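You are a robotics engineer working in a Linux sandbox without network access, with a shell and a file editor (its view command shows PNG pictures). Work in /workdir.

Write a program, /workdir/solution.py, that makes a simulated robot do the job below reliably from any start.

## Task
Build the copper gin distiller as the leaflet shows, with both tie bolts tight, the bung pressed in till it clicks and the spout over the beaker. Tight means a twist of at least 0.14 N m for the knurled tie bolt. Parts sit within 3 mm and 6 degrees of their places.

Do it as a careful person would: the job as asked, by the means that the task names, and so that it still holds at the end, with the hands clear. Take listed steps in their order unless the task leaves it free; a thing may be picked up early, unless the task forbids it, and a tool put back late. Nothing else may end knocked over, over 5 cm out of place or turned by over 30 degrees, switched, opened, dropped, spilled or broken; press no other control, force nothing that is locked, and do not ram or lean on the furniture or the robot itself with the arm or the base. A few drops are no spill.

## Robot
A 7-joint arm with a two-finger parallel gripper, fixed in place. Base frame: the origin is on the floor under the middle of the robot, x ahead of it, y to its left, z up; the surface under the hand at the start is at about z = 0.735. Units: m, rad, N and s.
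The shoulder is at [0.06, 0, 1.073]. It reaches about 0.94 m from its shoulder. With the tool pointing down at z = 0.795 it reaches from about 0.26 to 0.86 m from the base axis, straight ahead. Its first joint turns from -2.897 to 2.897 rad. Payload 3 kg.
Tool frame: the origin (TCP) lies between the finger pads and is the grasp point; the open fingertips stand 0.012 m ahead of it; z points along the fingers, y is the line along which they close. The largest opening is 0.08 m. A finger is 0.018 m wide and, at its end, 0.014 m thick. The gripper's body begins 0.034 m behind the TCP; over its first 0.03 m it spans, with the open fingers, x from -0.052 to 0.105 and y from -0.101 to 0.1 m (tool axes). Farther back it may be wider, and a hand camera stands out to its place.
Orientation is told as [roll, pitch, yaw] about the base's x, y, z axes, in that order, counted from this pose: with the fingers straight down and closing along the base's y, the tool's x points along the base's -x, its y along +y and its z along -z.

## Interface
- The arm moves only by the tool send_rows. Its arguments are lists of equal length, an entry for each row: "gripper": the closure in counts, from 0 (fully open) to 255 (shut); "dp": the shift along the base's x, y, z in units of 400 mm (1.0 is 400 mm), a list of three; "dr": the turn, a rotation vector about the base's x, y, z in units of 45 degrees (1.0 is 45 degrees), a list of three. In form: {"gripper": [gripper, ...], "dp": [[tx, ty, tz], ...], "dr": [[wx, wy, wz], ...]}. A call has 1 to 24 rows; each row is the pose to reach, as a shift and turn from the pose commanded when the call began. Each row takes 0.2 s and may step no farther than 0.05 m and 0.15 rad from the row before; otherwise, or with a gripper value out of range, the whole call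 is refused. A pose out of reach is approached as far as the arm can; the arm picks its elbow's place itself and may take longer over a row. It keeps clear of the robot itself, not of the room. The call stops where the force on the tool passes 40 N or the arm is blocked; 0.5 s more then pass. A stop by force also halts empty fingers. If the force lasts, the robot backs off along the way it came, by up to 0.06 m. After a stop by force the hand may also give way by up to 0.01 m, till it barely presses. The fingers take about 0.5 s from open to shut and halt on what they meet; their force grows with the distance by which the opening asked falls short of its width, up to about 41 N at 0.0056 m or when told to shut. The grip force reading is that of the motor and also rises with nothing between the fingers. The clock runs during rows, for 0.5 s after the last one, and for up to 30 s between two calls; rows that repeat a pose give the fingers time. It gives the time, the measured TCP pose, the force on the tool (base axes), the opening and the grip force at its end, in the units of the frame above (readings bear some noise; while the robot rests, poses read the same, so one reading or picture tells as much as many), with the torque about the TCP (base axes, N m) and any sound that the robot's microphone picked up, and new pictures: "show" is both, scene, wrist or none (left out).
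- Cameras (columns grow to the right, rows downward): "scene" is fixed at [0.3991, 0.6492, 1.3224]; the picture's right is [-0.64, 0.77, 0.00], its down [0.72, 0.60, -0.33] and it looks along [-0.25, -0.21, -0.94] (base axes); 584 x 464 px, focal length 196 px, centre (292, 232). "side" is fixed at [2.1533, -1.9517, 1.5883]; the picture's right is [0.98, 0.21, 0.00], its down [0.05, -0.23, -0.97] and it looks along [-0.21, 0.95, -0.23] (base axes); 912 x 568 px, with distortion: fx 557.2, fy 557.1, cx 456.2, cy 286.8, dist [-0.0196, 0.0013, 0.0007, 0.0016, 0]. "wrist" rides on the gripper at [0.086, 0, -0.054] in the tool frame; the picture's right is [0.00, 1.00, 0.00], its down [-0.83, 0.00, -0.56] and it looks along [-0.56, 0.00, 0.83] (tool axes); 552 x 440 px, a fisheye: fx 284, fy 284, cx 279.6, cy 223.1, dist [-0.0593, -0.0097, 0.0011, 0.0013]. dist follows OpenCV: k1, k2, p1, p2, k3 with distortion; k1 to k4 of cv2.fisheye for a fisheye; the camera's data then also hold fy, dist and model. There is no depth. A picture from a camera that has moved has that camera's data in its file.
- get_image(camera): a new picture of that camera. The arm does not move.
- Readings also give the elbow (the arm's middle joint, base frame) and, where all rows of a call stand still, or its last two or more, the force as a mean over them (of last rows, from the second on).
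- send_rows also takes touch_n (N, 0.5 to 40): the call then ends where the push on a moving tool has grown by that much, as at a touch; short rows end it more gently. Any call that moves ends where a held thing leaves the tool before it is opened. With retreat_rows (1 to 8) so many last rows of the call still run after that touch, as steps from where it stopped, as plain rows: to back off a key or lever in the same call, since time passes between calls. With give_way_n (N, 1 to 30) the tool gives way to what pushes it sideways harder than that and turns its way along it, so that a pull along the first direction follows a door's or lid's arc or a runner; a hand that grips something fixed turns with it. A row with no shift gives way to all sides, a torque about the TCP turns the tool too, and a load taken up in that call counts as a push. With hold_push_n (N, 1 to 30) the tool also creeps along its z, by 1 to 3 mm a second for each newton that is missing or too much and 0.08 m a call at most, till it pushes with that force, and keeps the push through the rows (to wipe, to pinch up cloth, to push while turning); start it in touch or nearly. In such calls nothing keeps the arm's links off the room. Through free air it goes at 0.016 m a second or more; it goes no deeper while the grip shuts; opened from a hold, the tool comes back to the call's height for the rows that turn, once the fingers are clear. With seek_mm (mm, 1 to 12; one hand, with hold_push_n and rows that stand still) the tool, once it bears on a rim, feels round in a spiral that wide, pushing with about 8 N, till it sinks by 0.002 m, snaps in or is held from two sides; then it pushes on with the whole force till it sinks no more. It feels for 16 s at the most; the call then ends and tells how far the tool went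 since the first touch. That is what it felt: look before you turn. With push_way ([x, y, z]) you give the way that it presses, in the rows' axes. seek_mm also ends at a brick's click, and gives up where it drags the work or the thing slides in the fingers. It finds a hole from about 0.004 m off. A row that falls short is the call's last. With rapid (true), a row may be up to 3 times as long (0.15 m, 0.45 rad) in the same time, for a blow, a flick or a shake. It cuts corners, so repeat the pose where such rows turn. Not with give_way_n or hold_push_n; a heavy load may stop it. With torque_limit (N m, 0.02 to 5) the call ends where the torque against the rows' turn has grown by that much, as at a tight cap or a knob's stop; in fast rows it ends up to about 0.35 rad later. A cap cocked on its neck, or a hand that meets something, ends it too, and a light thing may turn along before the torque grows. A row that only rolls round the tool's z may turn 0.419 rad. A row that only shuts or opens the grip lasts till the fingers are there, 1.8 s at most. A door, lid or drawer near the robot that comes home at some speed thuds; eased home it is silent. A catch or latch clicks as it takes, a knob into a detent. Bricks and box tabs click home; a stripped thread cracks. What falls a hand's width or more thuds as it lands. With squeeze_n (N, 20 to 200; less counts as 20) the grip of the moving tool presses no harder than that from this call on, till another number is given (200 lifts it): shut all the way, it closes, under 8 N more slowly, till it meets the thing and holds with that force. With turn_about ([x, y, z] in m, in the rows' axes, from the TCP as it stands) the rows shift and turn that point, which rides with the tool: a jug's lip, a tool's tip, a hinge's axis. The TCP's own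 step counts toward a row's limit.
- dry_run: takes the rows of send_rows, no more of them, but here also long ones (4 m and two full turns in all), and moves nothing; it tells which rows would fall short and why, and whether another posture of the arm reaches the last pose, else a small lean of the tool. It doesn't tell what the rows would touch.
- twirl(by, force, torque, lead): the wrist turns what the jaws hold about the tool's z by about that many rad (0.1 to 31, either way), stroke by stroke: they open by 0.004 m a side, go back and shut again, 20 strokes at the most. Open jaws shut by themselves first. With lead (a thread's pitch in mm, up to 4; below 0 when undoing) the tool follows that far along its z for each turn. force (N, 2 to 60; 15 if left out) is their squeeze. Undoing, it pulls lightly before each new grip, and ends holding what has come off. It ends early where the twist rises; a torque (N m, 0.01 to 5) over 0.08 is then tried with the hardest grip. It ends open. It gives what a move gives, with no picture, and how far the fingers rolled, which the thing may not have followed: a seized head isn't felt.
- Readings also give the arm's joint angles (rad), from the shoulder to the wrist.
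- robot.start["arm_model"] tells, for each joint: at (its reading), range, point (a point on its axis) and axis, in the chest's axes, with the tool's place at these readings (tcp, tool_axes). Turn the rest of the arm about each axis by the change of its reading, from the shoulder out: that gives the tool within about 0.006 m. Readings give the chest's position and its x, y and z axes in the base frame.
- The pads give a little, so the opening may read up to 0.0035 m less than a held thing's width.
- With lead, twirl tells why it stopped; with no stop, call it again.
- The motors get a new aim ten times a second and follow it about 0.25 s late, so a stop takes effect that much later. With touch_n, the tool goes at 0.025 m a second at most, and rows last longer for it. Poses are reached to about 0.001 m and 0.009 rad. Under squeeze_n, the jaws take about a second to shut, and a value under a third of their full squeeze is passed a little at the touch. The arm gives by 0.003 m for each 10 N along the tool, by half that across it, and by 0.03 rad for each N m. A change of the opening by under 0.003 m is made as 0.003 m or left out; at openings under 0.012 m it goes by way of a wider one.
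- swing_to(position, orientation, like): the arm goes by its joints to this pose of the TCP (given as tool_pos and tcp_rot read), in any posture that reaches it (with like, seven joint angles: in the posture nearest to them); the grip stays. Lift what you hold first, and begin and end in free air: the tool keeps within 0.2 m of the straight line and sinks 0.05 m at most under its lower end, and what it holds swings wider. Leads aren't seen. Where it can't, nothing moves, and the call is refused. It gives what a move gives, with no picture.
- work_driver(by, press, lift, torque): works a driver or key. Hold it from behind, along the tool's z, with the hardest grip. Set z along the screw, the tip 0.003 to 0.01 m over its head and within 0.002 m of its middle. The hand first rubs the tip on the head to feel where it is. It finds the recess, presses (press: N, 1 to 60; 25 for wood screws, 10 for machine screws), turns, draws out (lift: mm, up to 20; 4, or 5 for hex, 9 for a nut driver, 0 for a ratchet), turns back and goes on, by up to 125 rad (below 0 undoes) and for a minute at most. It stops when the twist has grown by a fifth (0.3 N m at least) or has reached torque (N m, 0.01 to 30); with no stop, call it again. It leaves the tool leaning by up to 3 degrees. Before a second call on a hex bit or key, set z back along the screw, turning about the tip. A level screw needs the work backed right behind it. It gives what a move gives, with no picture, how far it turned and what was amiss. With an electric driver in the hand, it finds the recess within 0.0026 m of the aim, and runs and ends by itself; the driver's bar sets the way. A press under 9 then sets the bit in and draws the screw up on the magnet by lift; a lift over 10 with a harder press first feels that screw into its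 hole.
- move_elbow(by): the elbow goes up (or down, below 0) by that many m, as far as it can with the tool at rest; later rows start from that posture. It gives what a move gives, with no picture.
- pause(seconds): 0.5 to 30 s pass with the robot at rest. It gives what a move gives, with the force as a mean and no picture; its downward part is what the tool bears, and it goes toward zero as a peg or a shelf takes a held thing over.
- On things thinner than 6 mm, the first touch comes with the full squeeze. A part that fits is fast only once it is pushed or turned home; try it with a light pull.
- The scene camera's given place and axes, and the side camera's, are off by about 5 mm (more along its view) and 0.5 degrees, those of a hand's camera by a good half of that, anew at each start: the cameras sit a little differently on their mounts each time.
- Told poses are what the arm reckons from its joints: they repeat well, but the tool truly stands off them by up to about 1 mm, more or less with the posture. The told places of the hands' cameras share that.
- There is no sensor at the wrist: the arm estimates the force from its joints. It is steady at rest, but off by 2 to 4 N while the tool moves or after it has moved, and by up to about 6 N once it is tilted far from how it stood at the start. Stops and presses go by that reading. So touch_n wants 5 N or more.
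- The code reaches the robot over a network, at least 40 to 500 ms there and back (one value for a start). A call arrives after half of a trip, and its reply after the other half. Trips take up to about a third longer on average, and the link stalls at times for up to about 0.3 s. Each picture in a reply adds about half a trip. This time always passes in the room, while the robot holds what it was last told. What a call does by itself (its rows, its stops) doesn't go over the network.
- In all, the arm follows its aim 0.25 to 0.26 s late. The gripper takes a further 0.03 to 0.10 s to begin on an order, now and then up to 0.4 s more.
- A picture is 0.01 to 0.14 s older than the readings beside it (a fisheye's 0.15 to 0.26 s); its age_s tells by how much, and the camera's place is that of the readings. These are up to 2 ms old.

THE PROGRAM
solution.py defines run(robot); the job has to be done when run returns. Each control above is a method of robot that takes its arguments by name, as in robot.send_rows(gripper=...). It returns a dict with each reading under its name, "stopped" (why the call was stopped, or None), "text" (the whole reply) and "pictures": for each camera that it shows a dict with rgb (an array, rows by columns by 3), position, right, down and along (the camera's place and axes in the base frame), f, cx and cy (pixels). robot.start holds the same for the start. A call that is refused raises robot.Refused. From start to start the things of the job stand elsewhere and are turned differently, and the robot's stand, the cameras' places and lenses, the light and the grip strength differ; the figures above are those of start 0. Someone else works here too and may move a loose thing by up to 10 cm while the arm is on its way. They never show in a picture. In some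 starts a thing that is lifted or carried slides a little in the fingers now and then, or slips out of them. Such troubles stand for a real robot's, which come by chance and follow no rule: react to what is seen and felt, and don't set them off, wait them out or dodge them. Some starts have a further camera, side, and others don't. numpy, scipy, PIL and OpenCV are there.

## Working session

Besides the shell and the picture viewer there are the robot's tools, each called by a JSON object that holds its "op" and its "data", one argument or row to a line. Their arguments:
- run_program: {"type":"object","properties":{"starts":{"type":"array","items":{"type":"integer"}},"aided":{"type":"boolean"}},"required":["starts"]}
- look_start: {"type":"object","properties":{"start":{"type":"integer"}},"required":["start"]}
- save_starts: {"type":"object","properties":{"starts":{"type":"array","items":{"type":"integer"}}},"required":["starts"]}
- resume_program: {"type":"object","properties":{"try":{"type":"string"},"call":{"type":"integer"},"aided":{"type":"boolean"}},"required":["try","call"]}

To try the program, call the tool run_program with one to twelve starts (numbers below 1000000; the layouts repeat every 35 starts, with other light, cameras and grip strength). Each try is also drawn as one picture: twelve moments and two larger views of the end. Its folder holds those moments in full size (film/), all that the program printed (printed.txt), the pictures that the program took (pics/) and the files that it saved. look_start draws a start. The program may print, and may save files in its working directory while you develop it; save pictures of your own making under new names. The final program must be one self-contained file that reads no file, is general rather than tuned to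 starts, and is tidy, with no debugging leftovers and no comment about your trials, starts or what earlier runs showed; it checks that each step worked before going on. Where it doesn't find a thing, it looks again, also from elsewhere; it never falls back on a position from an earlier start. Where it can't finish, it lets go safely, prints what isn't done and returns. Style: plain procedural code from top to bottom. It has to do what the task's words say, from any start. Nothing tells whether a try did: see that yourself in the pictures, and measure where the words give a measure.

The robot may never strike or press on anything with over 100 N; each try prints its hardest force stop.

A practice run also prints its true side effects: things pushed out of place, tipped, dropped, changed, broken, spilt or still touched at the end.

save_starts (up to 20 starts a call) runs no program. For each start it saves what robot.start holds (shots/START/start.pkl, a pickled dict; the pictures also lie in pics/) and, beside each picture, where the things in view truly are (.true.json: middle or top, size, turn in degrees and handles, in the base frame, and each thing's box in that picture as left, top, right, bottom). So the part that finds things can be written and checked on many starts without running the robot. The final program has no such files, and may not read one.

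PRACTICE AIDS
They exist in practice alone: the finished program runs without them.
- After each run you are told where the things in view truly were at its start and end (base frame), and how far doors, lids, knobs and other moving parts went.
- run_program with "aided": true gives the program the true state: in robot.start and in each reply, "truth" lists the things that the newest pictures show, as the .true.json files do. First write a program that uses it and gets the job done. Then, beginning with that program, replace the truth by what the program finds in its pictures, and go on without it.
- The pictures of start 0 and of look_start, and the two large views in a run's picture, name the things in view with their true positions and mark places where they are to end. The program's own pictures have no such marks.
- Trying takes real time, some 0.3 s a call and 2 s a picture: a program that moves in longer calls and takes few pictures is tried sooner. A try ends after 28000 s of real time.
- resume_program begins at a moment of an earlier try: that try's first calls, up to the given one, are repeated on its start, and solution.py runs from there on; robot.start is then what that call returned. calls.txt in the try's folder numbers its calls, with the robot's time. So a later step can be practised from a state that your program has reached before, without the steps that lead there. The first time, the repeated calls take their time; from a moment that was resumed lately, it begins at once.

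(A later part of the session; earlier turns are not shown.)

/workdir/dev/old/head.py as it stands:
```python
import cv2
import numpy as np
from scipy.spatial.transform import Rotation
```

```bash
cd /workdir/dev; ls -la; cat head.py v1_shapes.py v2_kit.py
```

```text
total 13496
drwxr-xr-x 3 agent agent    4096 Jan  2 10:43 .
drwxr-xr-x 7 agent agent    4096 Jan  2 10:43 ..
-rw-r--r-- 1 agent agent     399 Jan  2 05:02 a.txt
-rw-r--r-- 1 agent agent     353 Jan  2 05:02 b.txt
-rw-r--r-- 1 agent agent     336 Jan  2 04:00 build.py
-rw-r--r-- 1 agent agent    4010 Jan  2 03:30 cal.pkl
-rw-r--r-- 1 agent agent     980 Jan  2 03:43 cal_0.pkl
-rw-r--r-- 1 agent agent     980 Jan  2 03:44 cal_1.pkl
-rw-r--r-- 1 agent agent     980 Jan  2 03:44 cal_10.pkl
-rw-r--r-- 1 agent agent     980 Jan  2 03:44 cal_11.pkl
-rw-r--r-- 1 agent agent     980 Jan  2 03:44 cal_2.pkl
-rw-r--r-- 1 agent agent     980 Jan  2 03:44 cal_3.pkl
-rw-r--r-- 1 agent agent     980 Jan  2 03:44 cal_4.pkl
-rw-r--r-- 1 agent agent     980 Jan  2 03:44 cal_5.pkl
-rw-r--r-- 1 agent agent     980 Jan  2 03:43 cal_6.pkl
-rw-r--r-- 1 agent agent     980 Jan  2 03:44 cal_7.pkl
-rw-r--r-- 1 agent agent     980 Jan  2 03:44 cal_8.pkl
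-rw-r--r-- 1 agent agent     980 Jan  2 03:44 cal_9.pkl
-rw-r--r-- 1 agent agent    1812 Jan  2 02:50 cam.py
-rw-r--r-- 1 agent agent    4095 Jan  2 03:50 cand_0.pkl
-rw-r--r-- 1 agent agent    4095 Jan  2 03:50 cand_1.pkl
-rw-r--r-- 1 agent agent    4095 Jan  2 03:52 cand_10.pkl
-rw-r--r-- 1 agent agent    4095 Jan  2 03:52 cand_11.pkl
-rw-r--r-- 1 agent agent    4095 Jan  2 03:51 cand_2.pkl
-rw-r--r-- 1 agent agent    4095 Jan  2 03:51 cand_3.pkl
-rw-r--r-- 1 agent agent    4095 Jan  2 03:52 cand_4.pkl
-rw-r--r-- 1 agent agent    4095 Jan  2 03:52 cand_5.pkl
-rw-r--r-- 1 agent agent    4095 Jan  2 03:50 cand_6.pkl
-rw-r--r-- 1 agent agent    4095 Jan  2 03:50 cand_7.pkl
-rw-r--r-- 1 agent agent    4095 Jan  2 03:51 cand_8.pkl
-rw-r--r-- 1 agent agent    4095 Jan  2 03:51 cand_9.pkl
-rw-r--r-- 1 agent agent  432802 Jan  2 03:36 col.pkl
-rw-r--r-- 1 agent agent    1088 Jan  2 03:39 data.py
-rw-r--r-- 1 agent agent    3847 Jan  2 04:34 dbg.py
-rw-r--r-- 1 agent agent    1955 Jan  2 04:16 devtools.py
-rw-r--r-- 1 agent agent    1984 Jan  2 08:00 e1.py
-rw-r--r-- 1 agent agent     799 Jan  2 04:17 ed.py
-rw-r--r-- 1 agent agent     336 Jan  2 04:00 env.py
-rw-r--r-- 1 agent agent     832 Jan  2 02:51 ex1.py
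-rw-r--r-- 1 agent agent    1623 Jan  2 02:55 ex2.py
-rw-r--r-- 1 agent agent    2003 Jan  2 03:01 ex3.py
-rw-r--r-- 1 agent agent    2014 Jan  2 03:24 ex4.py
-rw-r--r-- 1 agent agent     278 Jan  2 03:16 fix4.pkl
-rw-r--r-- 1 agent agent     110 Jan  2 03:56 head.py
-rw-r--r-- 1 agent agent 2812179 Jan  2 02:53 l0.png
-rw-r--r-- 1 agent agent 2678542 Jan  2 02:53 l1.png
-rw-r--r-- 1 agent agent 2623813 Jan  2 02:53 l2.png
-rw-r--r-- 1 agent agent    1585 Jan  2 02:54 lay.py
-rw-r--r-- 1 agent agent     910 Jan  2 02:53 lf.py
-rwxr-xr-x 1 agent agent     402 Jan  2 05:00 lg.sh
-rw-r--r-- 1 agent agent    1658 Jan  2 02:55 lib0.py
-rw-r--r-- 1 agent agent    1820 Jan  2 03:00 lib1.py
-rw-r--r-- 1 agent agent  888999 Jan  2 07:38 m1.png
-rw-r--r-- 1 agent agent    5216 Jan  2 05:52 m1_arm.py
-rw-r--r-- 1 agent agent 1354671 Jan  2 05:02 m2.png
-rw-r--r-- 1 agent agent    8879 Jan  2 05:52 m2_plan.py
-rw-r--r-- 1 agent agent 2666209 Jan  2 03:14 m3.png
-rw-r--r-- 1 agent agent    7875 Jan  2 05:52 m3_look.py
-rw-r--r-- 1 agent agent   11806 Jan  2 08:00 m4_job.py
-rw-r--r-- 1 agent agent     506 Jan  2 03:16 m_base.py
-rw-r--r-- 1 agent agent     701 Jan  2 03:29 m_cal.py
-rw-r--r-- 1 agent agent    2336 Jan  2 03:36 m_col.py
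-rw-r--r-- 1 agent agent    1898 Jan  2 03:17 m_parts.py
-rw-r--r-- 1 agent agent    2976 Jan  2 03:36 m_rods.py
-rw-r--r-- 1 agent agent    3351 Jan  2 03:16 meas.py
-rw-r--r-- 1 agent agent    1057 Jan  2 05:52 mkres.py
-rw-r--r-- 1 agent agent     806 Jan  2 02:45 mont.py
drwxr-xr-x 2 agent agent    4096 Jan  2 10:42 old
-rw-r--r-- 1 agent agent    3985 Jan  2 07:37 refine.py
-rw-r--r-- 1 agent agent    6084 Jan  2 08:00 res.py
-rw-r--r-- 1 agent agent    1092 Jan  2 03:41 t_base.py
-rw-r--r-- 1 agent agent     821 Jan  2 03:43 t_cal.py
-rw-r--r-- 1 agent agent    1082 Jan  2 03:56 t_grip.py
-rw-r--r-- 1 agent agent    1416 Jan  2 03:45 t_search.py
-rw-r--r-- 1 agent agent    1135 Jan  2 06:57 tmp.py
-rw-r--r-- 1 agent agent    5907 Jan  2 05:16 v1_shapes.py
-rw-r--r-- 1 agent agent    4026 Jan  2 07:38 v2_kit.py
-rw-r--r-- 1 agent agent   12816 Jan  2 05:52 v3_vision.py
-rw-r--r-- 1 agent agent    8139 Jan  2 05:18 v4_find.py
-rw-r--r-- 1 agent agent     156 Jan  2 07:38 x1.py
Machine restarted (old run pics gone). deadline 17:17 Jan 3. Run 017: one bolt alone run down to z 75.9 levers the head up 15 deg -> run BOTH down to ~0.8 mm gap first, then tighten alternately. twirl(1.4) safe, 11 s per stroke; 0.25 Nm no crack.
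import cv2
import numpy as np
from scipy.spatial import cKDTree
from scipy.spatial.transform import Rotation


# ---------------------------------------------------------------- geometry

UP = np.array([0.0, 0.0, 1.0])
DOWNWARD = np.diag([-1.0, 1.0, -1.0])


def unit(v):
    v = np.asarray(v, float)
    return v / (np.linalg.norm(v, axis=-1, keepdims=True) + 1e-12)


def ramp(x, low, high):
    return np.clip((x - low) / (high - low), 0, 1)


def wrap(angle):
    return (angle + np.pi) % (2 * np.pi) - np.pi


def turn(rotvec):
    return Rotation.from_rotvec(rotvec).as_matrix()


def turn_z(angle):
    return turn(np.multiply.outer(angle, UP))


def turn_between(a, b):
    axis = np.cross(unit(a), unit(b))
    if np.linalg.norm(axis) < 1e-9:
        axis = 1e-9 * np.cross(a, [1.0, 0.3, 0.2])
    return turn(unit(axis) * angle_between(a, b))


def angle_between(a, b):
    return np.arccos(np.clip((unit(a) * unit(b)).sum(-1), -1, 1))


def pose(position=(0, 0, 0), rotation=np.eye(3)):
    """One 4 x 4 pose, or an array of them."""
    T = np.zeros(np.broadcast_shapes(np.shape(position)[:-1], np.shape(rotation)[:-2]) + (4, 4))
    T[..., :3, :3], T[..., :3, 3], T[..., 3, 3] = rotation, position, 1
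    return T


def inverse(T):
    return np.linalg.inv(T)


def carry(T, points):
    return np.asarray(points, float) @ T[:3, :3].T + T[:3, 3]


def shifted(T, shift):
    return pose(T[..., :3, 3] + shift, T[..., :3, :3])


def heading(T):
    return float(np.arctan2(T[1, 0], T[0, 0]))


def lattice(*axes):
    return np.stack(np.meshgrid(*axes, indexing='ij'), -1).reshape(-1, len(axes))


def spread(rows, count):
    """So many rows, taken evenly from an array."""
    return rows[(np.arange(count) * 0.618034 % 1 * len(rows)).astype(int)]


# ---------------------------------------------------------------- the kit (sizes in mm)

COPPER, BRASS, RED, WHITE, PALE, DULL, ANY = range(7)


def make_shape(bodies=(), rods=(), sheets=(), clear=False):
    """A shape, in metres, from turned bodies (x, y, profile of (radius, height, colour)), rods (from, to, radius,
    colour) and sheets (corner, two sides, colour): its sharp rims, its round flanks, its skin and what it fills."""
    rims, flanks, lines, skin, solids, starts = [], [], [], [], [], []
    for x, y, profile in bodies:
        starts.append(len(skin))
        rz = np.array([p[:2] for p in profile], float)
        low = rz[:, 1].min()
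        grid = np.zeros((int((rz[:, 1].max() - low) * 4) + 4, int(rz[:, 0].max() * 4) + 4), np.uint8)
        cv2.fillPoly(grid, [np.round((rz - [0, low]) * 4).astype(np.int32) + [0, 1]], 1)
        solids.append((x, y, low, cv2.erode(grid, np.ones((5, 5), np.uint8)) > 0))
        for i, (r, z, colour) in enumerate(profile):
            dr, dz = rz[(i + 1) % len(rz)] - rz[i]
            before, after = unit(rz[i] - rz[i - 1]), unit([dr, dz])
            bend = np.arctan2(before[0] * after[1] - before[1] * after[0], before @ after)
            if r > 0 and (abs(bend) > 0.42 or colour != profile[i - 1][2]):
                for a in np.linspace(0, 2 * np.pi, int(24 + 1.8 * r), endpoint=False):
                    rims.append((x + r * np.cos(a), y + r * np.sin(a), z, -np.sin(a), np.cos(a), 0, 1 if bend > 0 else 0.4))
            count = max(1, round(np.hypot(dr, dz) / 3))
            for s in (np.arange(count) + 0.5) / count:
                radius = r + s * dr
                if dz > 0:
                    flanks.append((x, y, radius, z + s * dz, dr / dz))
                for a in np.linspace(0, 2 * np.pi, int(1.5 * radius), endpoint=False) + 7 * s:
                    skin.append((x + radius * np.cos(a), y + radius * np.sin(a), z + s * dz,
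                                 after[1] * np.cos(a), after[1] * np.sin(a), -after[0], colour))
    for a, b, radius, colour in rods:
        starts.append(len(skin))
        a, b = np.array(a, float), np.array(b, float)
        count = max(1, round(np.linalg.norm(b - a) / (3 if radius else 5)))
        side = unit(np.cross(b - a, [0.5, 0.6, 0.7]))
        normals = turn(np.outer(np.arange(6) * np.pi / 3, unit(b - a))) @ side
        for s in (np.arange(count) + 0.5) / count:
            lines.append((*(a + s * (b - a)), *unit(b - a), radius))
            skin += [(*(a + s * (b - a) + radius * n), *n, colour) for n in normals[:6 if radius else 1]]
    for corner, u, v, colour in sheets:
        starts.append(len(skin))
        shares = lattice(*[np.linspace(0, 1, int(np.linalg.norm(side) / 12) + 2) for side in (u, v)])
        skin += [(*p, *unit(np.cross(u, v)), colour) for p in corner + shares @ [u, v]]
    metric = [0.001] * 3 + [1] * 4
    rims, skin = np.reshape(rims, (-1, 7)) * metric, np.array(skin) * metric
    hull = np.vstack([skin[:, :3], rims[:, :3]])
    return dict(rims=rims, skin=skin, hull=hull, middle=(hull.min(0) + hull.max(0)) / 2, sketches={},
                pieces=[spread(piece, 150) for piece in np.split(skin[:, :3], starts[1:])],
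                flanks=np.reshape(flanks, (-1, 5)) * [0.001, 0.001, 0.001, 0.001, 1],
                lines=np.reshape(lines, (-1, 7)) * [0.001, 0.001, 0.001, 1, 1, 1, 0.001], solids=solids, clear=clear, bodies=bodies)


def turned(colour, *points, at=(0, 0)):
    return *at, [(*p, colour)[:3] for p in points]


def tube(at, outer, bore, low, high, colour=BRASS):
    return turned(colour, (bore, low), (outer, low), (outer, high), (bore, high), at=at)


def bent(points, radius, colour):
    return [(a, b, radius, colour) for a, b in zip(points, points[1:])]


def frame(x0, x1, y0, y1, z):
    return bent([(x0, y0, z), (x1, y0, z), (x1, y1, z), (x0, y1, z), (x0, y0, z)], 0, ANY)


def crate(width, depth, height, colour):
    x, y = width / 2, depth / 2
    walls = [((-x, -y, 0), (width, 0, 0)), ((x, -y, 0), (0, depth, 0)), ((-x, y, 0), (0, -depth, 0))]
    return make_shape(rods=frame(-x, x, -y, y, height), sheets=[(*wall, (0, 0, height), colour) for wall in walls]
                      + [((-x, -y, height), (width, 0, 0), (0, depth, 0), ANY)])


NUTS, WELL, PORT, POST, RING = [(0, -46), (0, 46)], (-39.8, -26.9), (-39.8, 26.9), (125, 0), (125, -52)
KNOB = [(11.25, 152, BRASS), (11.2, 166, BRASS), (9.4, 168, BRASS), (0, 168)]
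SHAPES = dict(
    base=make_shape(
        [turned(COPPER, (0, 12), (60.5, 12), (65.4, 20.5), (65, 66.3), (58.1, 76.8), (24, 77.5, DULL), (0, 77.5)),
         tube((0, 0), 29, 24.4, 77.5, 88), tube(WELL, 7, 4, 77.5, 102), tube(PORT, 11.5, 7.3, 77.5, 91.5),
         tube(RING, 25.2, 22.4, 12, 18), *[tube(nut, 8, 3.9, 77.5, 89.5) for nut in NUTS],
         turned(BRASS, (0, 12), (19.8, 12), (19.8, 13.6), (8.5, 20), (8.5, 80), (16.2, 86), (17, 110.5), (12.6, 110.2),
                (12.6, 89.2), (0, 89.2), at=POST)], frame(-75, 175, -80, 80, 12)),
    plate=make_shape([turned(COPPER, (0, 0), (22.5, 0), (22.5, 3.8), (28.8, 3.8), (29, 9), (23.6, 9.3), (21.3, 12.9), (6, 13),
                             (6.1, 22.2), (4.7, 23.7), (0, 23.7))]),
    cap=make_shape([turned(BRASS, (6.5, 0), (11, 0), (11, 11.6), (9.5, 14.1), (0, 15.5), (0, 11), (6.5, 11))]),
    glass=make_shape([turned(WHITE, (24.2, 0), (27.6, 0), (27.8, 2), (27.4, 2, ANY), (27.3, 26.2), (28.1, 26.4), (28, 28.2),
                             (23.7, 28.2, ANY))]),
    chamber=make_shape([turned(COPPER, (0, 0), (22.5, 0), (22.5, 4), (29, 4), (29, 40.1), (24.7, 40.1), (24.5, 8), (0, 8))]),
    basket=make_shape([turned(DULL, (0, 0), (22, 0), (22.2, 26), (20.2, 26), (20, 20), (0, 20))]),
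    head=make_shape([turned(COPPER, (0, 0), (22.5, 0), (22.5, 4), (29, 4), (29, 10), (23.5, 10), (22.5, 17), (18, 25),
                            (10.5, 31, BRASS), (10.5, 44, BRASS), (7.3, 44, BRASS), (7, 31), (0, 31)),
                     *[tube(nut, 10.5, 4.2, 4, 10, COPPER) for nut in NUTS]]),
    condenser=make_shape(
        [turned(COPPER, (0, 0, BRASS), (11.6, 0, BRASS), (11.6, 22), (19, 28), (19, 135, BRASS), (19, 140), (19, 151.2),
                (10.5, 159.5, BRASS), (10.5, 174, BRASS), (7.4, 174, BRASS), (7, 159.5), (0, 159.5))],
        bent([(0, -19, 41.5), (0, -47, 35.8), (0, -53, 27), (0, -53.5, 4)], 3.3, COPPER)
        + [((0, 19, z), (0, 34, z), 2.8, BRASS) for z in (67, 125.5)]),
    thermometer=make_shape([turned(ANY, (0, 0), (2.45, 0), (2.45, 25), (15, 26.2), (15, 36.2), (13.6, 37.2, PALE), (0, 37.2))]),
    beaker=make_shape([turned(DULL, (0, 0), (21, 0), (21, 55), (19, 55), (19, 3), (0, 3))], clear=True),
    bung=make_shape([turned(RED, (0, 0), (5, 0), (6.4, 3), (6.4, 11.7), (11.9, 11.7), (11.9, 23.7), (10.45, 25.7), (0, 25.7))]),
    bolt=make_shape([turned(ANY, (0, 0), (2.6, 0), (2.8, 152, BRASS), *KNOB)]),
    knob=make_shape([turned(BRASS, (0, 152), *KNOB)]),
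    tip=make_shape([turned(DULL, (0, 0), (2.4, 0), (2.5, 12), (2.3, 14), (0, 22))]),
    pipe=make_shape(rods=bent([(-62.5, 0, 0), (-62.5, 0, 34), (-60.2, 0, 42.7), (-53.8, 0, 49.2), (-45, 0, 51.5), (45, 0, 51.5),
                               (53.8, 0, 49.2), (60.2, 0, 42.7), (62.5, 0, 34), (62.5, 0, 0)], 5.9, COPPER)),
    holders=make_shape([tube((-60, -165), 15, 7, 0, 13.5, ANY), tube((320, -200), 10.5, 4, 0, 25, ANY),
                        tube((435, -40), 20, 12.5, 0, 21, ANY), *[tube((x, -125), 14, 7, 0, 14, ANY) for x in (242.5, 367.5)],
                        *[tube((x, 50), 11, 4, 0, 50, ANY) for x in (400, 460)],
                        *[turned(ANY, (0, 0), (16, 0), (16, 7), (0, 7), at=(-145, y)) for y in (35, -55, -145)]]),
    leaflet=make_shape(rods=bent([(-205, 0, 0), (205, 0, 0), (205, 148, 256), (-205, 148, 256), (-205, 0, 0)], 0, ANY),
                       sheets=[((-205, 0, 0), (410, 0, 0), (0, 148, 256), WHITE)]),
    bin=crate(228, 300, 100, DULL),
    box=crate(157, 149, 76, ANY))
TABLE, MAT, MAT_HEIGHT = 0.735, (-0.388, 0.488, -0.245, 0.082), 0.009
PADS, PAD_RADIUS, PAD_HEIGHT = [(-0.145, 0.035), (-0.145, -0.055), (-0.145, -0.145)], 0.016, 0.007
HOLDERS = dict(bolt=[(0.4, 0.05, 0), (0.46, 0.05, 0)], pipe=[(0.305, -0.125, 0)])
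ROUND = ('plate', 'cap', 'glass', 'chamber', 'basket', 'thermometer', 'beaker', 'bung', 'bolt')
```

```bash
cd /workdir/dev; cat v3_vision.py v4_find.py
```

```text
# ---------------------------------------------------------------- pictures

MOUNT = pose([0.0863, 0.0002, -0.0545], np.array([[0, 1, 0], [-0.827, 0, -0.5622], [-0.5622, 0, 0.827]]).T)
STATE = dict(lens=np.eye(4), balance=np.ones(3))


def to_pixels(view, c):
    """Pixels of points that are given in the camera's own axes."""
    radial = np.hypot(c[..., 0], c[..., 1]) + 1e-9
    angle = np.arctan2(radial, c[..., 2])
    k, a2 = view['dist'], angle * angle
    scale = angle * (1 + a2 * (k[0] + a2 * (k[1] + a2 * (k[2] + a2 * k[3])))) / radial
    return np.stack([view['cx'] + view['f'] * scale * c[..., 0], view['cy'] + view['fy'] * scale * c[..., 1]], -1)


def camera(view):
    return view['told'] @ STATE['lens']


def project(view, points):
    return to_pixels(view, carry(inverse(camera(view)), points))


def paint(mask, pixels, value, margin):
    corners = cv2.convexHull(np.round(pixels).astype(np.int32))
    cv2.fillConvexPoly(mask, corners, value)
    cv2.polylines(mask, [corners], True, value, 2 * margin)


def make_view(picture, gap):
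    """A wrist picture with its edges, its materials and a mask: 2 for the room, 1 for the fingers, 0 for the rest."""
    axes = Rotation.from_matrix(np.array([picture['right'], picture['down'], picture['along']]).T).as_matrix()
    view = {key: picture[key] for key in ('f', 'fy', 'cx', 'cy', 'dist')}
    rgb = cv2.GaussianBlur(np.asarray(picture['rgb'], np.float32), (0, 0), 0.6)
    gx, gy = cv2.Sobel(rgb, -1, 1, 0) / 8, cv2.Sobel(rgb, -1, 0, 1) / 8
    doubled = np.stack([(gx * gx - gy * gy).sum(-1), 2 * (gx * gy).sum(-1)], -1)
    size = np.linalg.norm(doubled, axis=-1) + 1e-6
    contrast = np.sqrt(size) / (rgb.mean(-1) + 25)
    crisp = np.maximum(0, contrast - 0.6 * cv2.GaussianBlur(contrast, (0, 0), 2.5) - 0.004)
    view.update(told=pose(picture['position'], axes), gap=gap, rgb=rgb, blurred={},
                edges=doubled * (crisp / (crisp + 0.015) / size)[..., None])
    mask = np.zeros(rgb.shape[:2], np.uint8)
    cv2.circle(mask[:-5, :-5], (round(view['cx']), round(view['cy'])), round(0.93 * view['f']), 2, -1)
    mask[:5], mask[:, :5] = 0, 0
    from_tool = inverse(MOUNT @ STATE['lens'])
    brink = to_pixels(view, np.array([[-1, y, 0.28] for y in np.linspace(-2, 2, 25)]) @ from_tool[:3, :3].T)
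    cv2.fillPoly(mask, [np.vstack([brink, brink[::-1] + [0, 400]]).astype(np.int32)], 0)
    fingers = np.full_like(mask, 2)
    for side in (-1, 1):
        for y0, y1, z0, z1 in ((0, 0.0155, -0.009, 0.012), (0.008, 0.023, -0.02, -0.008), (0.009, 0.028, -0.04, -0.02)):
            corners = lattice([-0.0105, 0.0105], side * (gap / 2 + np.array([y0, y1])), [z0, z1])
            paint(fingers, to_pixels(view, carry(from_tool, corners)), 1, 2)
    view.update(mask=np.minimum(mask, fingers), known=np.full(mask.shape, 9, np.float32))
    sort_colours(view)
    return view


def sort_colours(view):
    hue, saturation, value = cv2.split(cv2.cvtColor((view['rgb'] * STATE['balance']).astype(np.float32), cv2.COLOR_RGB2HSV))
    hue = (hue + 90) % 360 - 90
    vivid = ramp(saturation + 0.0009 * (value - 150), 0.48, 0.6) * ramp(value, 12, 30)
    glare = 0.6 * ramp(view['rgb'].max(-1), 225, 248)
    bright = np.maximum(ramp(value / (cv2.blur(value, (41, 41)) + 1), 1.0, 1.25), ramp(value, 170, 220))
    grey = ramp(saturation, 0.3, 0.15)
    view['colours'] = np.stack([np.maximum(vivid * ramp(hue, 6, 11) * ramp(hue, 34, 27), glare),
                                np.maximum(vivid * ramp(hue, 27, 35) * ramp(hue, 75, 60), glare),
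                                vivid * ramp(hue, -25, -12) * ramp(hue, 12, 7),
                                bright * grey, (0.7 + 0.3 * bright) * grey, 1 - vivid, np.ones_like(hue)], -1).astype(np.float16)


def pixel_index(view, c):
    """For points in the camera's axes: the flat index of each one's pixel, and the mask value that it needs to be seen."""
    rows, columns = view['mask'].shape
    uv = np.rint(to_pixels(view, c)).astype(np.int32)
    index = np.clip(uv[..., 1], 0, rows - 1) * columns + np.clip(uv[..., 0], 0, columns - 1)
    return index * (c[..., 2] > 0), 1 + (np.abs(c[..., 0]) > view['gap'] / 2 + 0.0005)


def in_sight(view, points):
    index, need = pixel_index(view, carry(inverse(camera(view)), points))
    return view['mask'].ravel()[index] >= need


def sample(image, uv):
    return cv2.remap(image, uv.astype(np.float32), None, cv2.INTER_LINEAR)


def inside(shape, points):
    """Which points, given in the shape's axes, lie within its turned bodies."""
    points, out = (1000 * points).astype(np.float32), np.zeros(points.shape[:-1], bool)
    for x, y, low, grid in shape['solids']:
        r = (np.hypot(points[..., 0] - x, points[..., 1] - y) * 4).astype(int)
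        z = ((points[..., 2] - low) * 4 + 1).astype(int)
        out |= grid[np.clip(z, 0, len(grid) - 1), np.minimum(r, grid.shape[1] - 1)]
    return out


def hidden(shape, points, eye):
    """Which points the shape hides from the eye; both are given in the shape's axes."""
    steps = np.cumsum(0.001 + 0.0002 * np.arange(32))
    return inside(shape, points[:, None] + unit(eye - points)[:, None] * steps[:, None]).any(1)


def outline(shape, eye):
    """The edges that a shape shows to an eye, as rows of point, direction and weight."""
    parts, line = [shape['rims']], shape['lines']
    x, y, r, z, slope = shape['flanks'].T
    cosine = (r + slope * (eye[2] - z)) / (np.hypot(eye[0] - x, eye[1] - y) + 1e-9)
    across = unit(np.cross(line[:, 3:6], eye - line[:, :3])) * line[:, 6:]
    for side in (-1, 1):
        a = np.arctan2(eye[1] - y, eye[0] - x) + side * np.arccos(np.clip(cosine, -1, 1))
        along = unit(np.stack([slope * np.cos(a), slope * np.sin(a), np.ones_like(a)], -1))
        parts.append(np.c_[x + r * np.cos(a), y + r * np.sin(a), z, along, np.ones_like(a)][np.abs(cosine) < 0.95])
        parts.append(np.c_[line[:, :3] + side * across, line[:, 3:6], np.where(line[:, 6] > 0, 1, 0.5)])
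    edge = np.vstack(parts)
    edge[:, 6] *= np.linalg.norm(np.cross(edge[:, 3:6], unit(eye - edge[:, :3])), axis=1)
    return edge if shape['clear'] else edge[~hidden(shape, edge[:, :3], eye)]


def sketch(shape, key):
    """A few edge and skin points of a shape as seen from a rounded direction and distance."""
    if key not in shape['sketches']:
        *way, far = np.unravel_index(key, (13, 13, 13, 16))
        eye = shape['middle'] + unit(np.array(way) - 6) * 0.05 * 1.5 ** far
        skin = shape['skin'][(unit(eye - shape['skin'][:, :3]) * shape['skin'][:, 3:6]).sum(1) > 0.3]
        skin = spread(skin[skin[:, 6] != ANY] if (skin[:, 6] != ANY).any() else shape['skin'], 90)
        skin = skin[np.argsort(hidden(shape, skin[:, :3], eye), kind='stable')[:24]]
        shape['sketches'][key] = np.vstack([skin, spread(outline(shape, eye), 232)]).astype(np.float32)
    return shape['sketches'][key]


def edge_field(view, blur):
    if blur not in view['blurred']:
        field = cv2.GaussianBlur(view['edges'], (0, 0), blur) * np.float32(1 + 0.45 * blur)
        field /= np.maximum(1, np.linalg.norm(field, axis=-1, keepdims=True))
        view['blurred'][blur] = field.reshape(-1, 2)
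    return view['blurred'][blur]


def rate(kind, poses, views, slack=0.002, points=48, tint=0.85):
    """How well each pose of a part matches the views, 0 to 1, by its edges (within the slack) and its colours."""
    shape = SHAPES[kind]
    sums = np.zeros((5, len(poses)))
    for view in views:
        local = (inverse(camera(view)) @ poses)[:, :3].astype(np.float32)
        centre = local[:, :, :3] @ shape['middle'] + local[:, :, 3]
        distance = np.linalg.norm(centre, axis=1)
        some = np.flatnonzero((centre[:, 2] > 0.55 * distance) & (distance < 0.5 + 3 * np.ptp(shape['hull'][:, 0])))
        if not len(some):
            continue
        blur = float(np.clip(1.5 ** np.round(np.log(slack * view['f'] / distance[some].min()) / np.log(1.5)), 0.45, 8))
        for part in np.array_split(some, len(some) // 2000 + 1):
            R, far = local[part, :, :3], distance[part]
            way = np.rint(-6 * (centre[part, None] @ R)[:, 0] / far[:, None]).astype(int) + 6
            keys, which = np.unique(np.ravel_multi_index((*way.T, np.rint(np.log(far / 0.05) / 0.405).astype(int)),
                                                         (13, 13, 13, 16), mode='clip'), return_inverse=True)
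            rows = np.array([sketch(shape, key)[:24 + points] for key in keys])[which]
            c = rows[..., :3] @ R.transpose(0, 2, 1) + local[part, None, :, 3]
            index, need = pixel_index(view, c)
            seen = (view['mask'].ravel()[index] >= need) * (0.3 / far[:, None]) ** 1.5
            free = view['known'].ravel()[index] > c[..., 2]
            seen *= 0.4 + 0.6 * free
            colour = view['colours'].reshape(-1, ANY + 1)[index[:, :24], rows[:, :24, 6].astype(int)] * free[:, :24]
            c, along = c[:, 24:], rows[:, 24:, 3:6] @ R.transpose(0, 2, 1)
            shrink = along[..., 2] / (far[:, None].astype(np.float32) + c[..., 2])
            tx, ty = along[..., 0] - shrink * c[..., 0], along[..., 1] - shrink * c[..., 1]
            field = edge_field(view, blur)[index[:, 24:]] * free[:, 24:, None]
            edge = (field[..., 0] * (ty * ty - tx * tx) - 2 * field[..., 1] * tx * ty) / (tx * tx + ty * ty + 1e-9)
            weight = seen[:, 24:] * rows[:, 24:, 6]
            sums[:4, part] += [(weight * edge).mean(1), weight.mean(1), (seen[:, :24] * colour).mean(1), seen[:, :24].mean(1)]
    return np.maximum(0, sums[0] / (sums[1] + 0.25)) * (1 - tint + tint * sums[2] / (sums[3] + 0.05))


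def edge_misses(kind, T, view, reach, screens=()):
    """For the outline of a part at pose T: its points, how far the picture's edges lie beside them (pixels),
    how that changes as a point shifts, and weights. Screens are things that may hide it."""
    shape, eye = SHAPES[kind], camera(view)[:3, 3]
    edge = outline(shape, carry(inverse(T), eye))
    points = carry(T, edge[:, :3])
    keep = in_sight(view, points)
    for other, place in screens:
        keep &= ~hidden(SHAPES[other], carry(inverse(place), points), carry(inverse(place), eye))
    points, edge = points[keep], edge[keep]
    if not len(points):
        return points, np.zeros(0), points, np.zeros(0)
    uv = project(view, points)
    rates = np.stack([(project(view, points + 1e-5 * axis) - uv) / 1e-5 for axis in np.eye(3)], -1)
    tangent = unit((rates @ (edge[:, 3:6] @ T[:3, :3].T)[..., None])[..., 0])
    normal = tangent[:, ::-1] * [1, -1]
    steps = np.arange(-reach - 1.5, reach + 1.51, 0.5)
    across = uv[:, None] + normal[:, None] * steps[:, None]
    colours = sum(sample(view['rgb'], across + k * tangent[:, None]) for k in (-1.2, 0, 1.2)) / 3
    rise, steps = np.linalg.norm(colours[:, 4:] - colours[:, :-4], axis=-1), steps[2:-2]
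    contrast = rise / (colours[:, 2:-2].mean(-1) + 25)
    peak = (rise[:, 1:-1] >= rise[:, :-2]) & (rise[:, 1:-1] > rise[:, 2:])
    merit = peak * np.sqrt(contrast[:, 1:-1]) * np.exp(-0.5 * (steps[1:-1] / (0.7 * reach)) ** 2)
    k, n = merit.argmax(1) + 1, np.arange(len(uv))
    a, b, c = rise[n, k - 1], rise[n, k], rise[n, k + 1]
    miss = steps[k] + 0.25 * np.clip((a - c) / np.minimum(a - 2 * b + c, -1e-6), -1, 1)
    weight = edge[:, 6] * (merit.max(1) > 0) * ramp(contrast[n, k], 0.03, 0.2) / (1 + (miss / (0.35 * reach)) ** 2) ** 2
    return points, miss, (normal[:, None] @ rates)[:, 0], weight


def fit(kind, T, views, freedom=(0.005, 0.005, 0.003, 0.2, 0.2, 0.2), reaches=(4, 3, 3, 2, 2, 2), screens=(), lens=False):
    """The pose near T whose outline lies best on the views' edges. Freedom is how far it may shift and turn
    (six sizes, or a matrix with such moves as its columns). With lens, the camera's seat on the hand is fitted too."""
    moves = np.diag(freedom) if np.ndim(freedom) == 1 else np.asarray(freedom)
    seat = np.array([0.004] * 3 + [0.006] * 3) * lens
    total = np.zeros(moves.shape[1] + 6)
    for reach in reaches:
        H, g, centre = np.eye(len(total)), -total, carry(T, SHAPES[kind]['middle'])
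        for view in views:
            points, miss, rates, weight = edge_misses(kind, T, view, reach, screens)
            eye = camera(view)
            J = np.hstack([np.hstack([rates, np.cross(points - centre, rates)]) @ moves,
                           -seat * np.hstack([rates @ eye[:3, :3], np.cross(points - eye[:3, 3], rates) @ eye[:3, :3]])])
            H, g = H + 0.4 * (J.T * weight) @ J, g + 0.4 * (J.T * weight) @ miss
        step = np.linalg.solve(H, g)
        total, change = total + step, moves @ step[:-6]
        T = pose(centre + change[:3], turn(change[3:])) @ shifted(T, -centre)
        STATE['lens'] = STATE['lens'] @ pose(seat[:3] * step[-6:-3], turn(seat[3:] * step[-3:]))
    return T


# ---------------------------------------------------------------- finding things

THINGS = []


def ground(points):
    """The height of the table, the mat or its pads under points."""
    x, y, _ = np.moveaxis(carry(inverse(STATE['mat']), points), -1, 0)
    level = np.where((x > MAT[0]) & (x < MAT[1]) & (y > MAT[2]) & (y < MAT[3]), 0.0, -MAT_HEIGHT)
    for px, py in PADS:
        level[np.hypot(x - px, y - py) < PAD_RADIUS] = PAD_HEIGHT
    return STATE['mat'][2, 3] + level


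def resting(kind, spots, rotations):
    """Poses of a part in each rotation, with its middle over each spot and its lowest point as high as the spot."""
    shape = SHAPES[kind]
    shifts = -rotations @ shape['middle']
    shifts[:, 2] = -(rotations[:, 2] @ shape['hull'].T).min(1)
    return pose(spots[:, None] + shifts, rotations).reshape(-1, 4, 4)


def middle(kind, T):
    return T[..., :3, :3] @ SHAPES[kind]['middle'] + T[..., :3, 3]


def peaks(kind, poses, scores, count, apart=0.015):
    """The best few poses that lie apart from each other."""
    places, scores, best = middle(kind, poses)[:, :2], scores.copy(), []
    while len(best) < count and scores.max() > 0.01:
        best.append(poses[scores.argmax()])
        scores[np.linalg.norm(places - places[scores.argmax()], axis=1) < apart] = 0
    return best


def judge(kind, T, views, tint=0.85):
    return float(rate(kind, T[None], views, 0.0005, 232, tint)[0])


def cover(view, things):
    """Note how far off the view shows known things, so that a search skips what is not well in front of them."""
    view['known'][:] = 9
    pieces = [carry(inverse(camera(view)) @ thing['T'], piece) for thing in things for piece in SHAPES[thing['kind']]['pieces']]
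    pieces = [c[c[:, 2] > 0.3 * np.linalg.norm(c, axis=1)] for c in pieces]
    for distance, c in sorted([(c[:, 2].min(), c) for c in pieces if len(c)], key=lambda entry: -entry[0]):
        paint(view['known'], to_pixels(view, c), float(distance) - 0.04, 2)


def find_base(views, level):
    """The still's base, from pictures taken high over the table, and how well it matches."""
    spots = lattice(np.arange(-0.3, 0.95, 0.008), np.arange(-0.9, 0.9, 0.008), [level])
    spots = spots[np.abs(np.hypot(spots[:, 0], spots[:, 1]) - 0.6) < 0.32]
    found = []
    for T in peaks('base', pose(spots), rate('base', pose(spots), views, 0.005), 4, 0.05):
        near = T[:3, 3] + lattice(*[np.arange(-0.012, 0.013, 0.004)] * 2, [0])
        poses = pose(near[:, None], turn_z(np.radians(np.arange(0, 360, 5)))).reshape(-1, 4, 4)
        T = fit('base', poses[rate('base', poses, views, 0.003, 120).argmax()], views, (0.01, 0.01, 0.005, 0, 0, 0.1))
        found.append((judge('base', T, views), T))
    return max(found, key=lambda entry: entry[0], default=(0, None))


def calibrate(T, views):
    """Fit the base and the camera's true seat on the hand to close pictures from all round."""
    rows, offsets = [np.diag([0.02] * 3 + [0.1] * 3)], [np.zeros(6)]
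    for view in views:
        steps = lattice(*[np.arange(-0.012, 0.0121, 0.0015)] * 2, [-0.006, 0, 0.006]) @ camera(view)[:3, :3].T
        seen = shifted(T, steps)[rate('base', shifted(T, steps), [view], 0.001, 200).argmax()]
        seen = fit('base', seen, [view], (0.005, 0.005, 0.005, 0, 0, 0.05))
        rows.append(np.hstack([np.eye(3), -camera(view)[:3, :3]]))
        offsets.append(seen[:3, 3] - T[:3, 3])
    change = np.linalg.lstsq(np.vstack(rows), np.concatenate(offsets), rcond=None)[0]
    STATE['lens'] = STATE['lens'] @ pose(change[3:])
    return fit('base', shifted(T, change[:3]), views, (0.01, 0.01, 0.01, 0, 0, 0.05), (4, 4, 3, 3, 2, 2, 2, 2), lens=True)


def balance_white(views):
    spots = carry(STATE['mat'], lattice(np.linspace(*MAT[:2], 40), np.linspace(MAT[2], -0.09, 10), [0]))
    grey = np.median(np.vstack([sample(view['rgb'], project(view, spots)[None])[0][in_sight(view, spots)] for view in views]), 0)
    STATE['balance'] = grey.mean() / grey
    for view in views:
        sort_colours(view)


def find_scenery(kind, views, angles):
    """Something large that stands on the table round the mat, or None."""
    B = STATE['mat']
    spots = lattice(np.arange(-0.75, 0.7, 0.01), np.arange(-0.3, 0.45, 0.01), [-MAT_HEIGHT])
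    spots = spots[(spots[:, 0] < MAT[0]) | (spots[:, 0] > MAT[1]) | (spots[:, 1] > MAT[3])]
    poses = B @ pose(spots[:, None], turn_z(np.array(angles))).reshape(-1, 4, 4)
    found = [fit(kind, T, views, (0.01, 0.01, 0, 0, 0, 0.1), (8, 6, 4, 3, 2))
             for T in peaks(kind, poses, rate(kind, poses, views, 0.006), 4)]
    return max([(judge(kind, T, views), T) for T in found], key=lambda entry: entry[0], default=(0, None))


def tilts(*angles):
    """No tilt, and tilts by each angle (degrees) toward all sides."""
    ways = [turn_z(np.arange(count) * 2 * np.pi / count)[:, :, 0] for count in [max(6, angle // 2) for angle in angles]]
    return turn(np.vstack([np.zeros(3)] + [np.radians(angle) * way for angle, way in zip(angles, ways)]))


def freedom_of(kind, T, shift=0.005, tilt=0.15):
    """The moves that a fit may make: round parts are not turned about their axis, and a standing bolt pivots in its tube."""
    moves = np.zeros((6, 6))
    moves[:3, :3], moves[3:, 3:] = shift * np.eye(3), tilt * T[:3, :3] * [1, 1, kind not in ROUND]
    if kind == 'bolt' and T[2, 2] > 0.99:
        moves = moves * [0.1, 0.1, 0.3, 0.15, 0.15, 0]
        moves[:3, 3:] = np.cross(moves[3:, 3:].T, 0.06 * T[:3, 2]).T
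    return moves


def nearest(views, point):
    return sorted([view for view in views if in_sight(view, point[None])[0]],
                  key=lambda view: np.linalg.norm(camera(view)[:3, 3] - point))[:5]


def home_in(kind, T, views, span=0.008):
    """The best match of a part near a rough pose, and its score."""
    centre = middle(kind, T)
    views = nearest(views, centre)
    steps = np.arange(-span, span + 1e-6, 0.002)
    if kind not in ROUND:
        spins = T[:3, :3] @ turn_z(np.radians(np.arange(0, 360, 8)))
        axis = pose(T[:3, 3] + lattice(steps[::2], steps[::2], [0])[:, None], spins).reshape(-1, 4, 4)
        T = axis[rate(kind, axis, views, 0.002, 160).argmax()]
        centre = middle(kind, T)
    spots = lattice(centre[0] + steps[::2], centre[1] + steps[::2], STATE['mat'][2, 3] + np.array([-MAT_HEIGHT, 0, PAD_HEIGHT]))
    poses = resting(kind, spots, tilts(*(2, 4) if np.ptp(SHAPES[kind]['hull'][:, 2]) > 0.1 else (12, 24)) @ T[:3, :3])
    scores = rate(kind, poses, views)
    poses = shifted(poses[np.argsort(-scores)[:12], None], lattice(*[[-0.0015, 0, 0.0015]] * 3)).reshape(-1, 4, 4)
    T = poses[rate(kind, poses, views, 0.001, 120).argmax()]
    T = fit(kind, T, views, freedom_of(kind, T), (3, 2, 2, 2))
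    return judge(kind, T, views), T


def search(kind, views, rotations, count):
    """The likeliest places of a part anywhere on the table, best first, as (score, pose)."""
    step = 0.003 if np.ptp(SHAPES[kind]['hull'][:, 0]) < 0.035 else 0.005
    spots = carry(STATE['mat'], lattice(np.arange(-0.49, 0.57, step), np.arange(-0.285, 0.2, step), [0]))
    spots[:, 2] = ground(spots)
    poses = resting(kind, spots, rotations)
    rough = peaks(kind, poses, rate(kind, poses, views, 0.0025, 36), count)
    return sorted([home_in(kind, T, views) for T in rough], key=lambda entry: -entry[0])


def refit(kind, T, views, moves, screens=(), tries=3):
    """The best match of a part within about three times the moves from pose T, and its score by edges alone."""
    centre = middle(kind, T)
    draws = np.random.default_rng(0).normal(size=(2500, moves.shape[1])) * np.linspace(0, 1.8, 2500)[:, None] ** 0.5
    changes = draws @ moves.T
    poses = pose(centre + changes[:, :3], turn(changes[:, 3:])) @ shifted(T, -centre)
    scores = rate(kind, poses, views, 0.0012, 100, 0) - 0.002 * (draws ** 2).sum(1)
    found = []
    for k, start in enumerate([T, *poses[np.argsort(-scores)[:3 * tries:3]]]):
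        start = fit(kind, start, views, moves * 0.5, (4, 3, 2, 2, 2), screens)
        found.append((judge(kind, start, views, 0) * (1 if k else 1.04), start))
    return max(found, key=lambda entry: entry[0])
```

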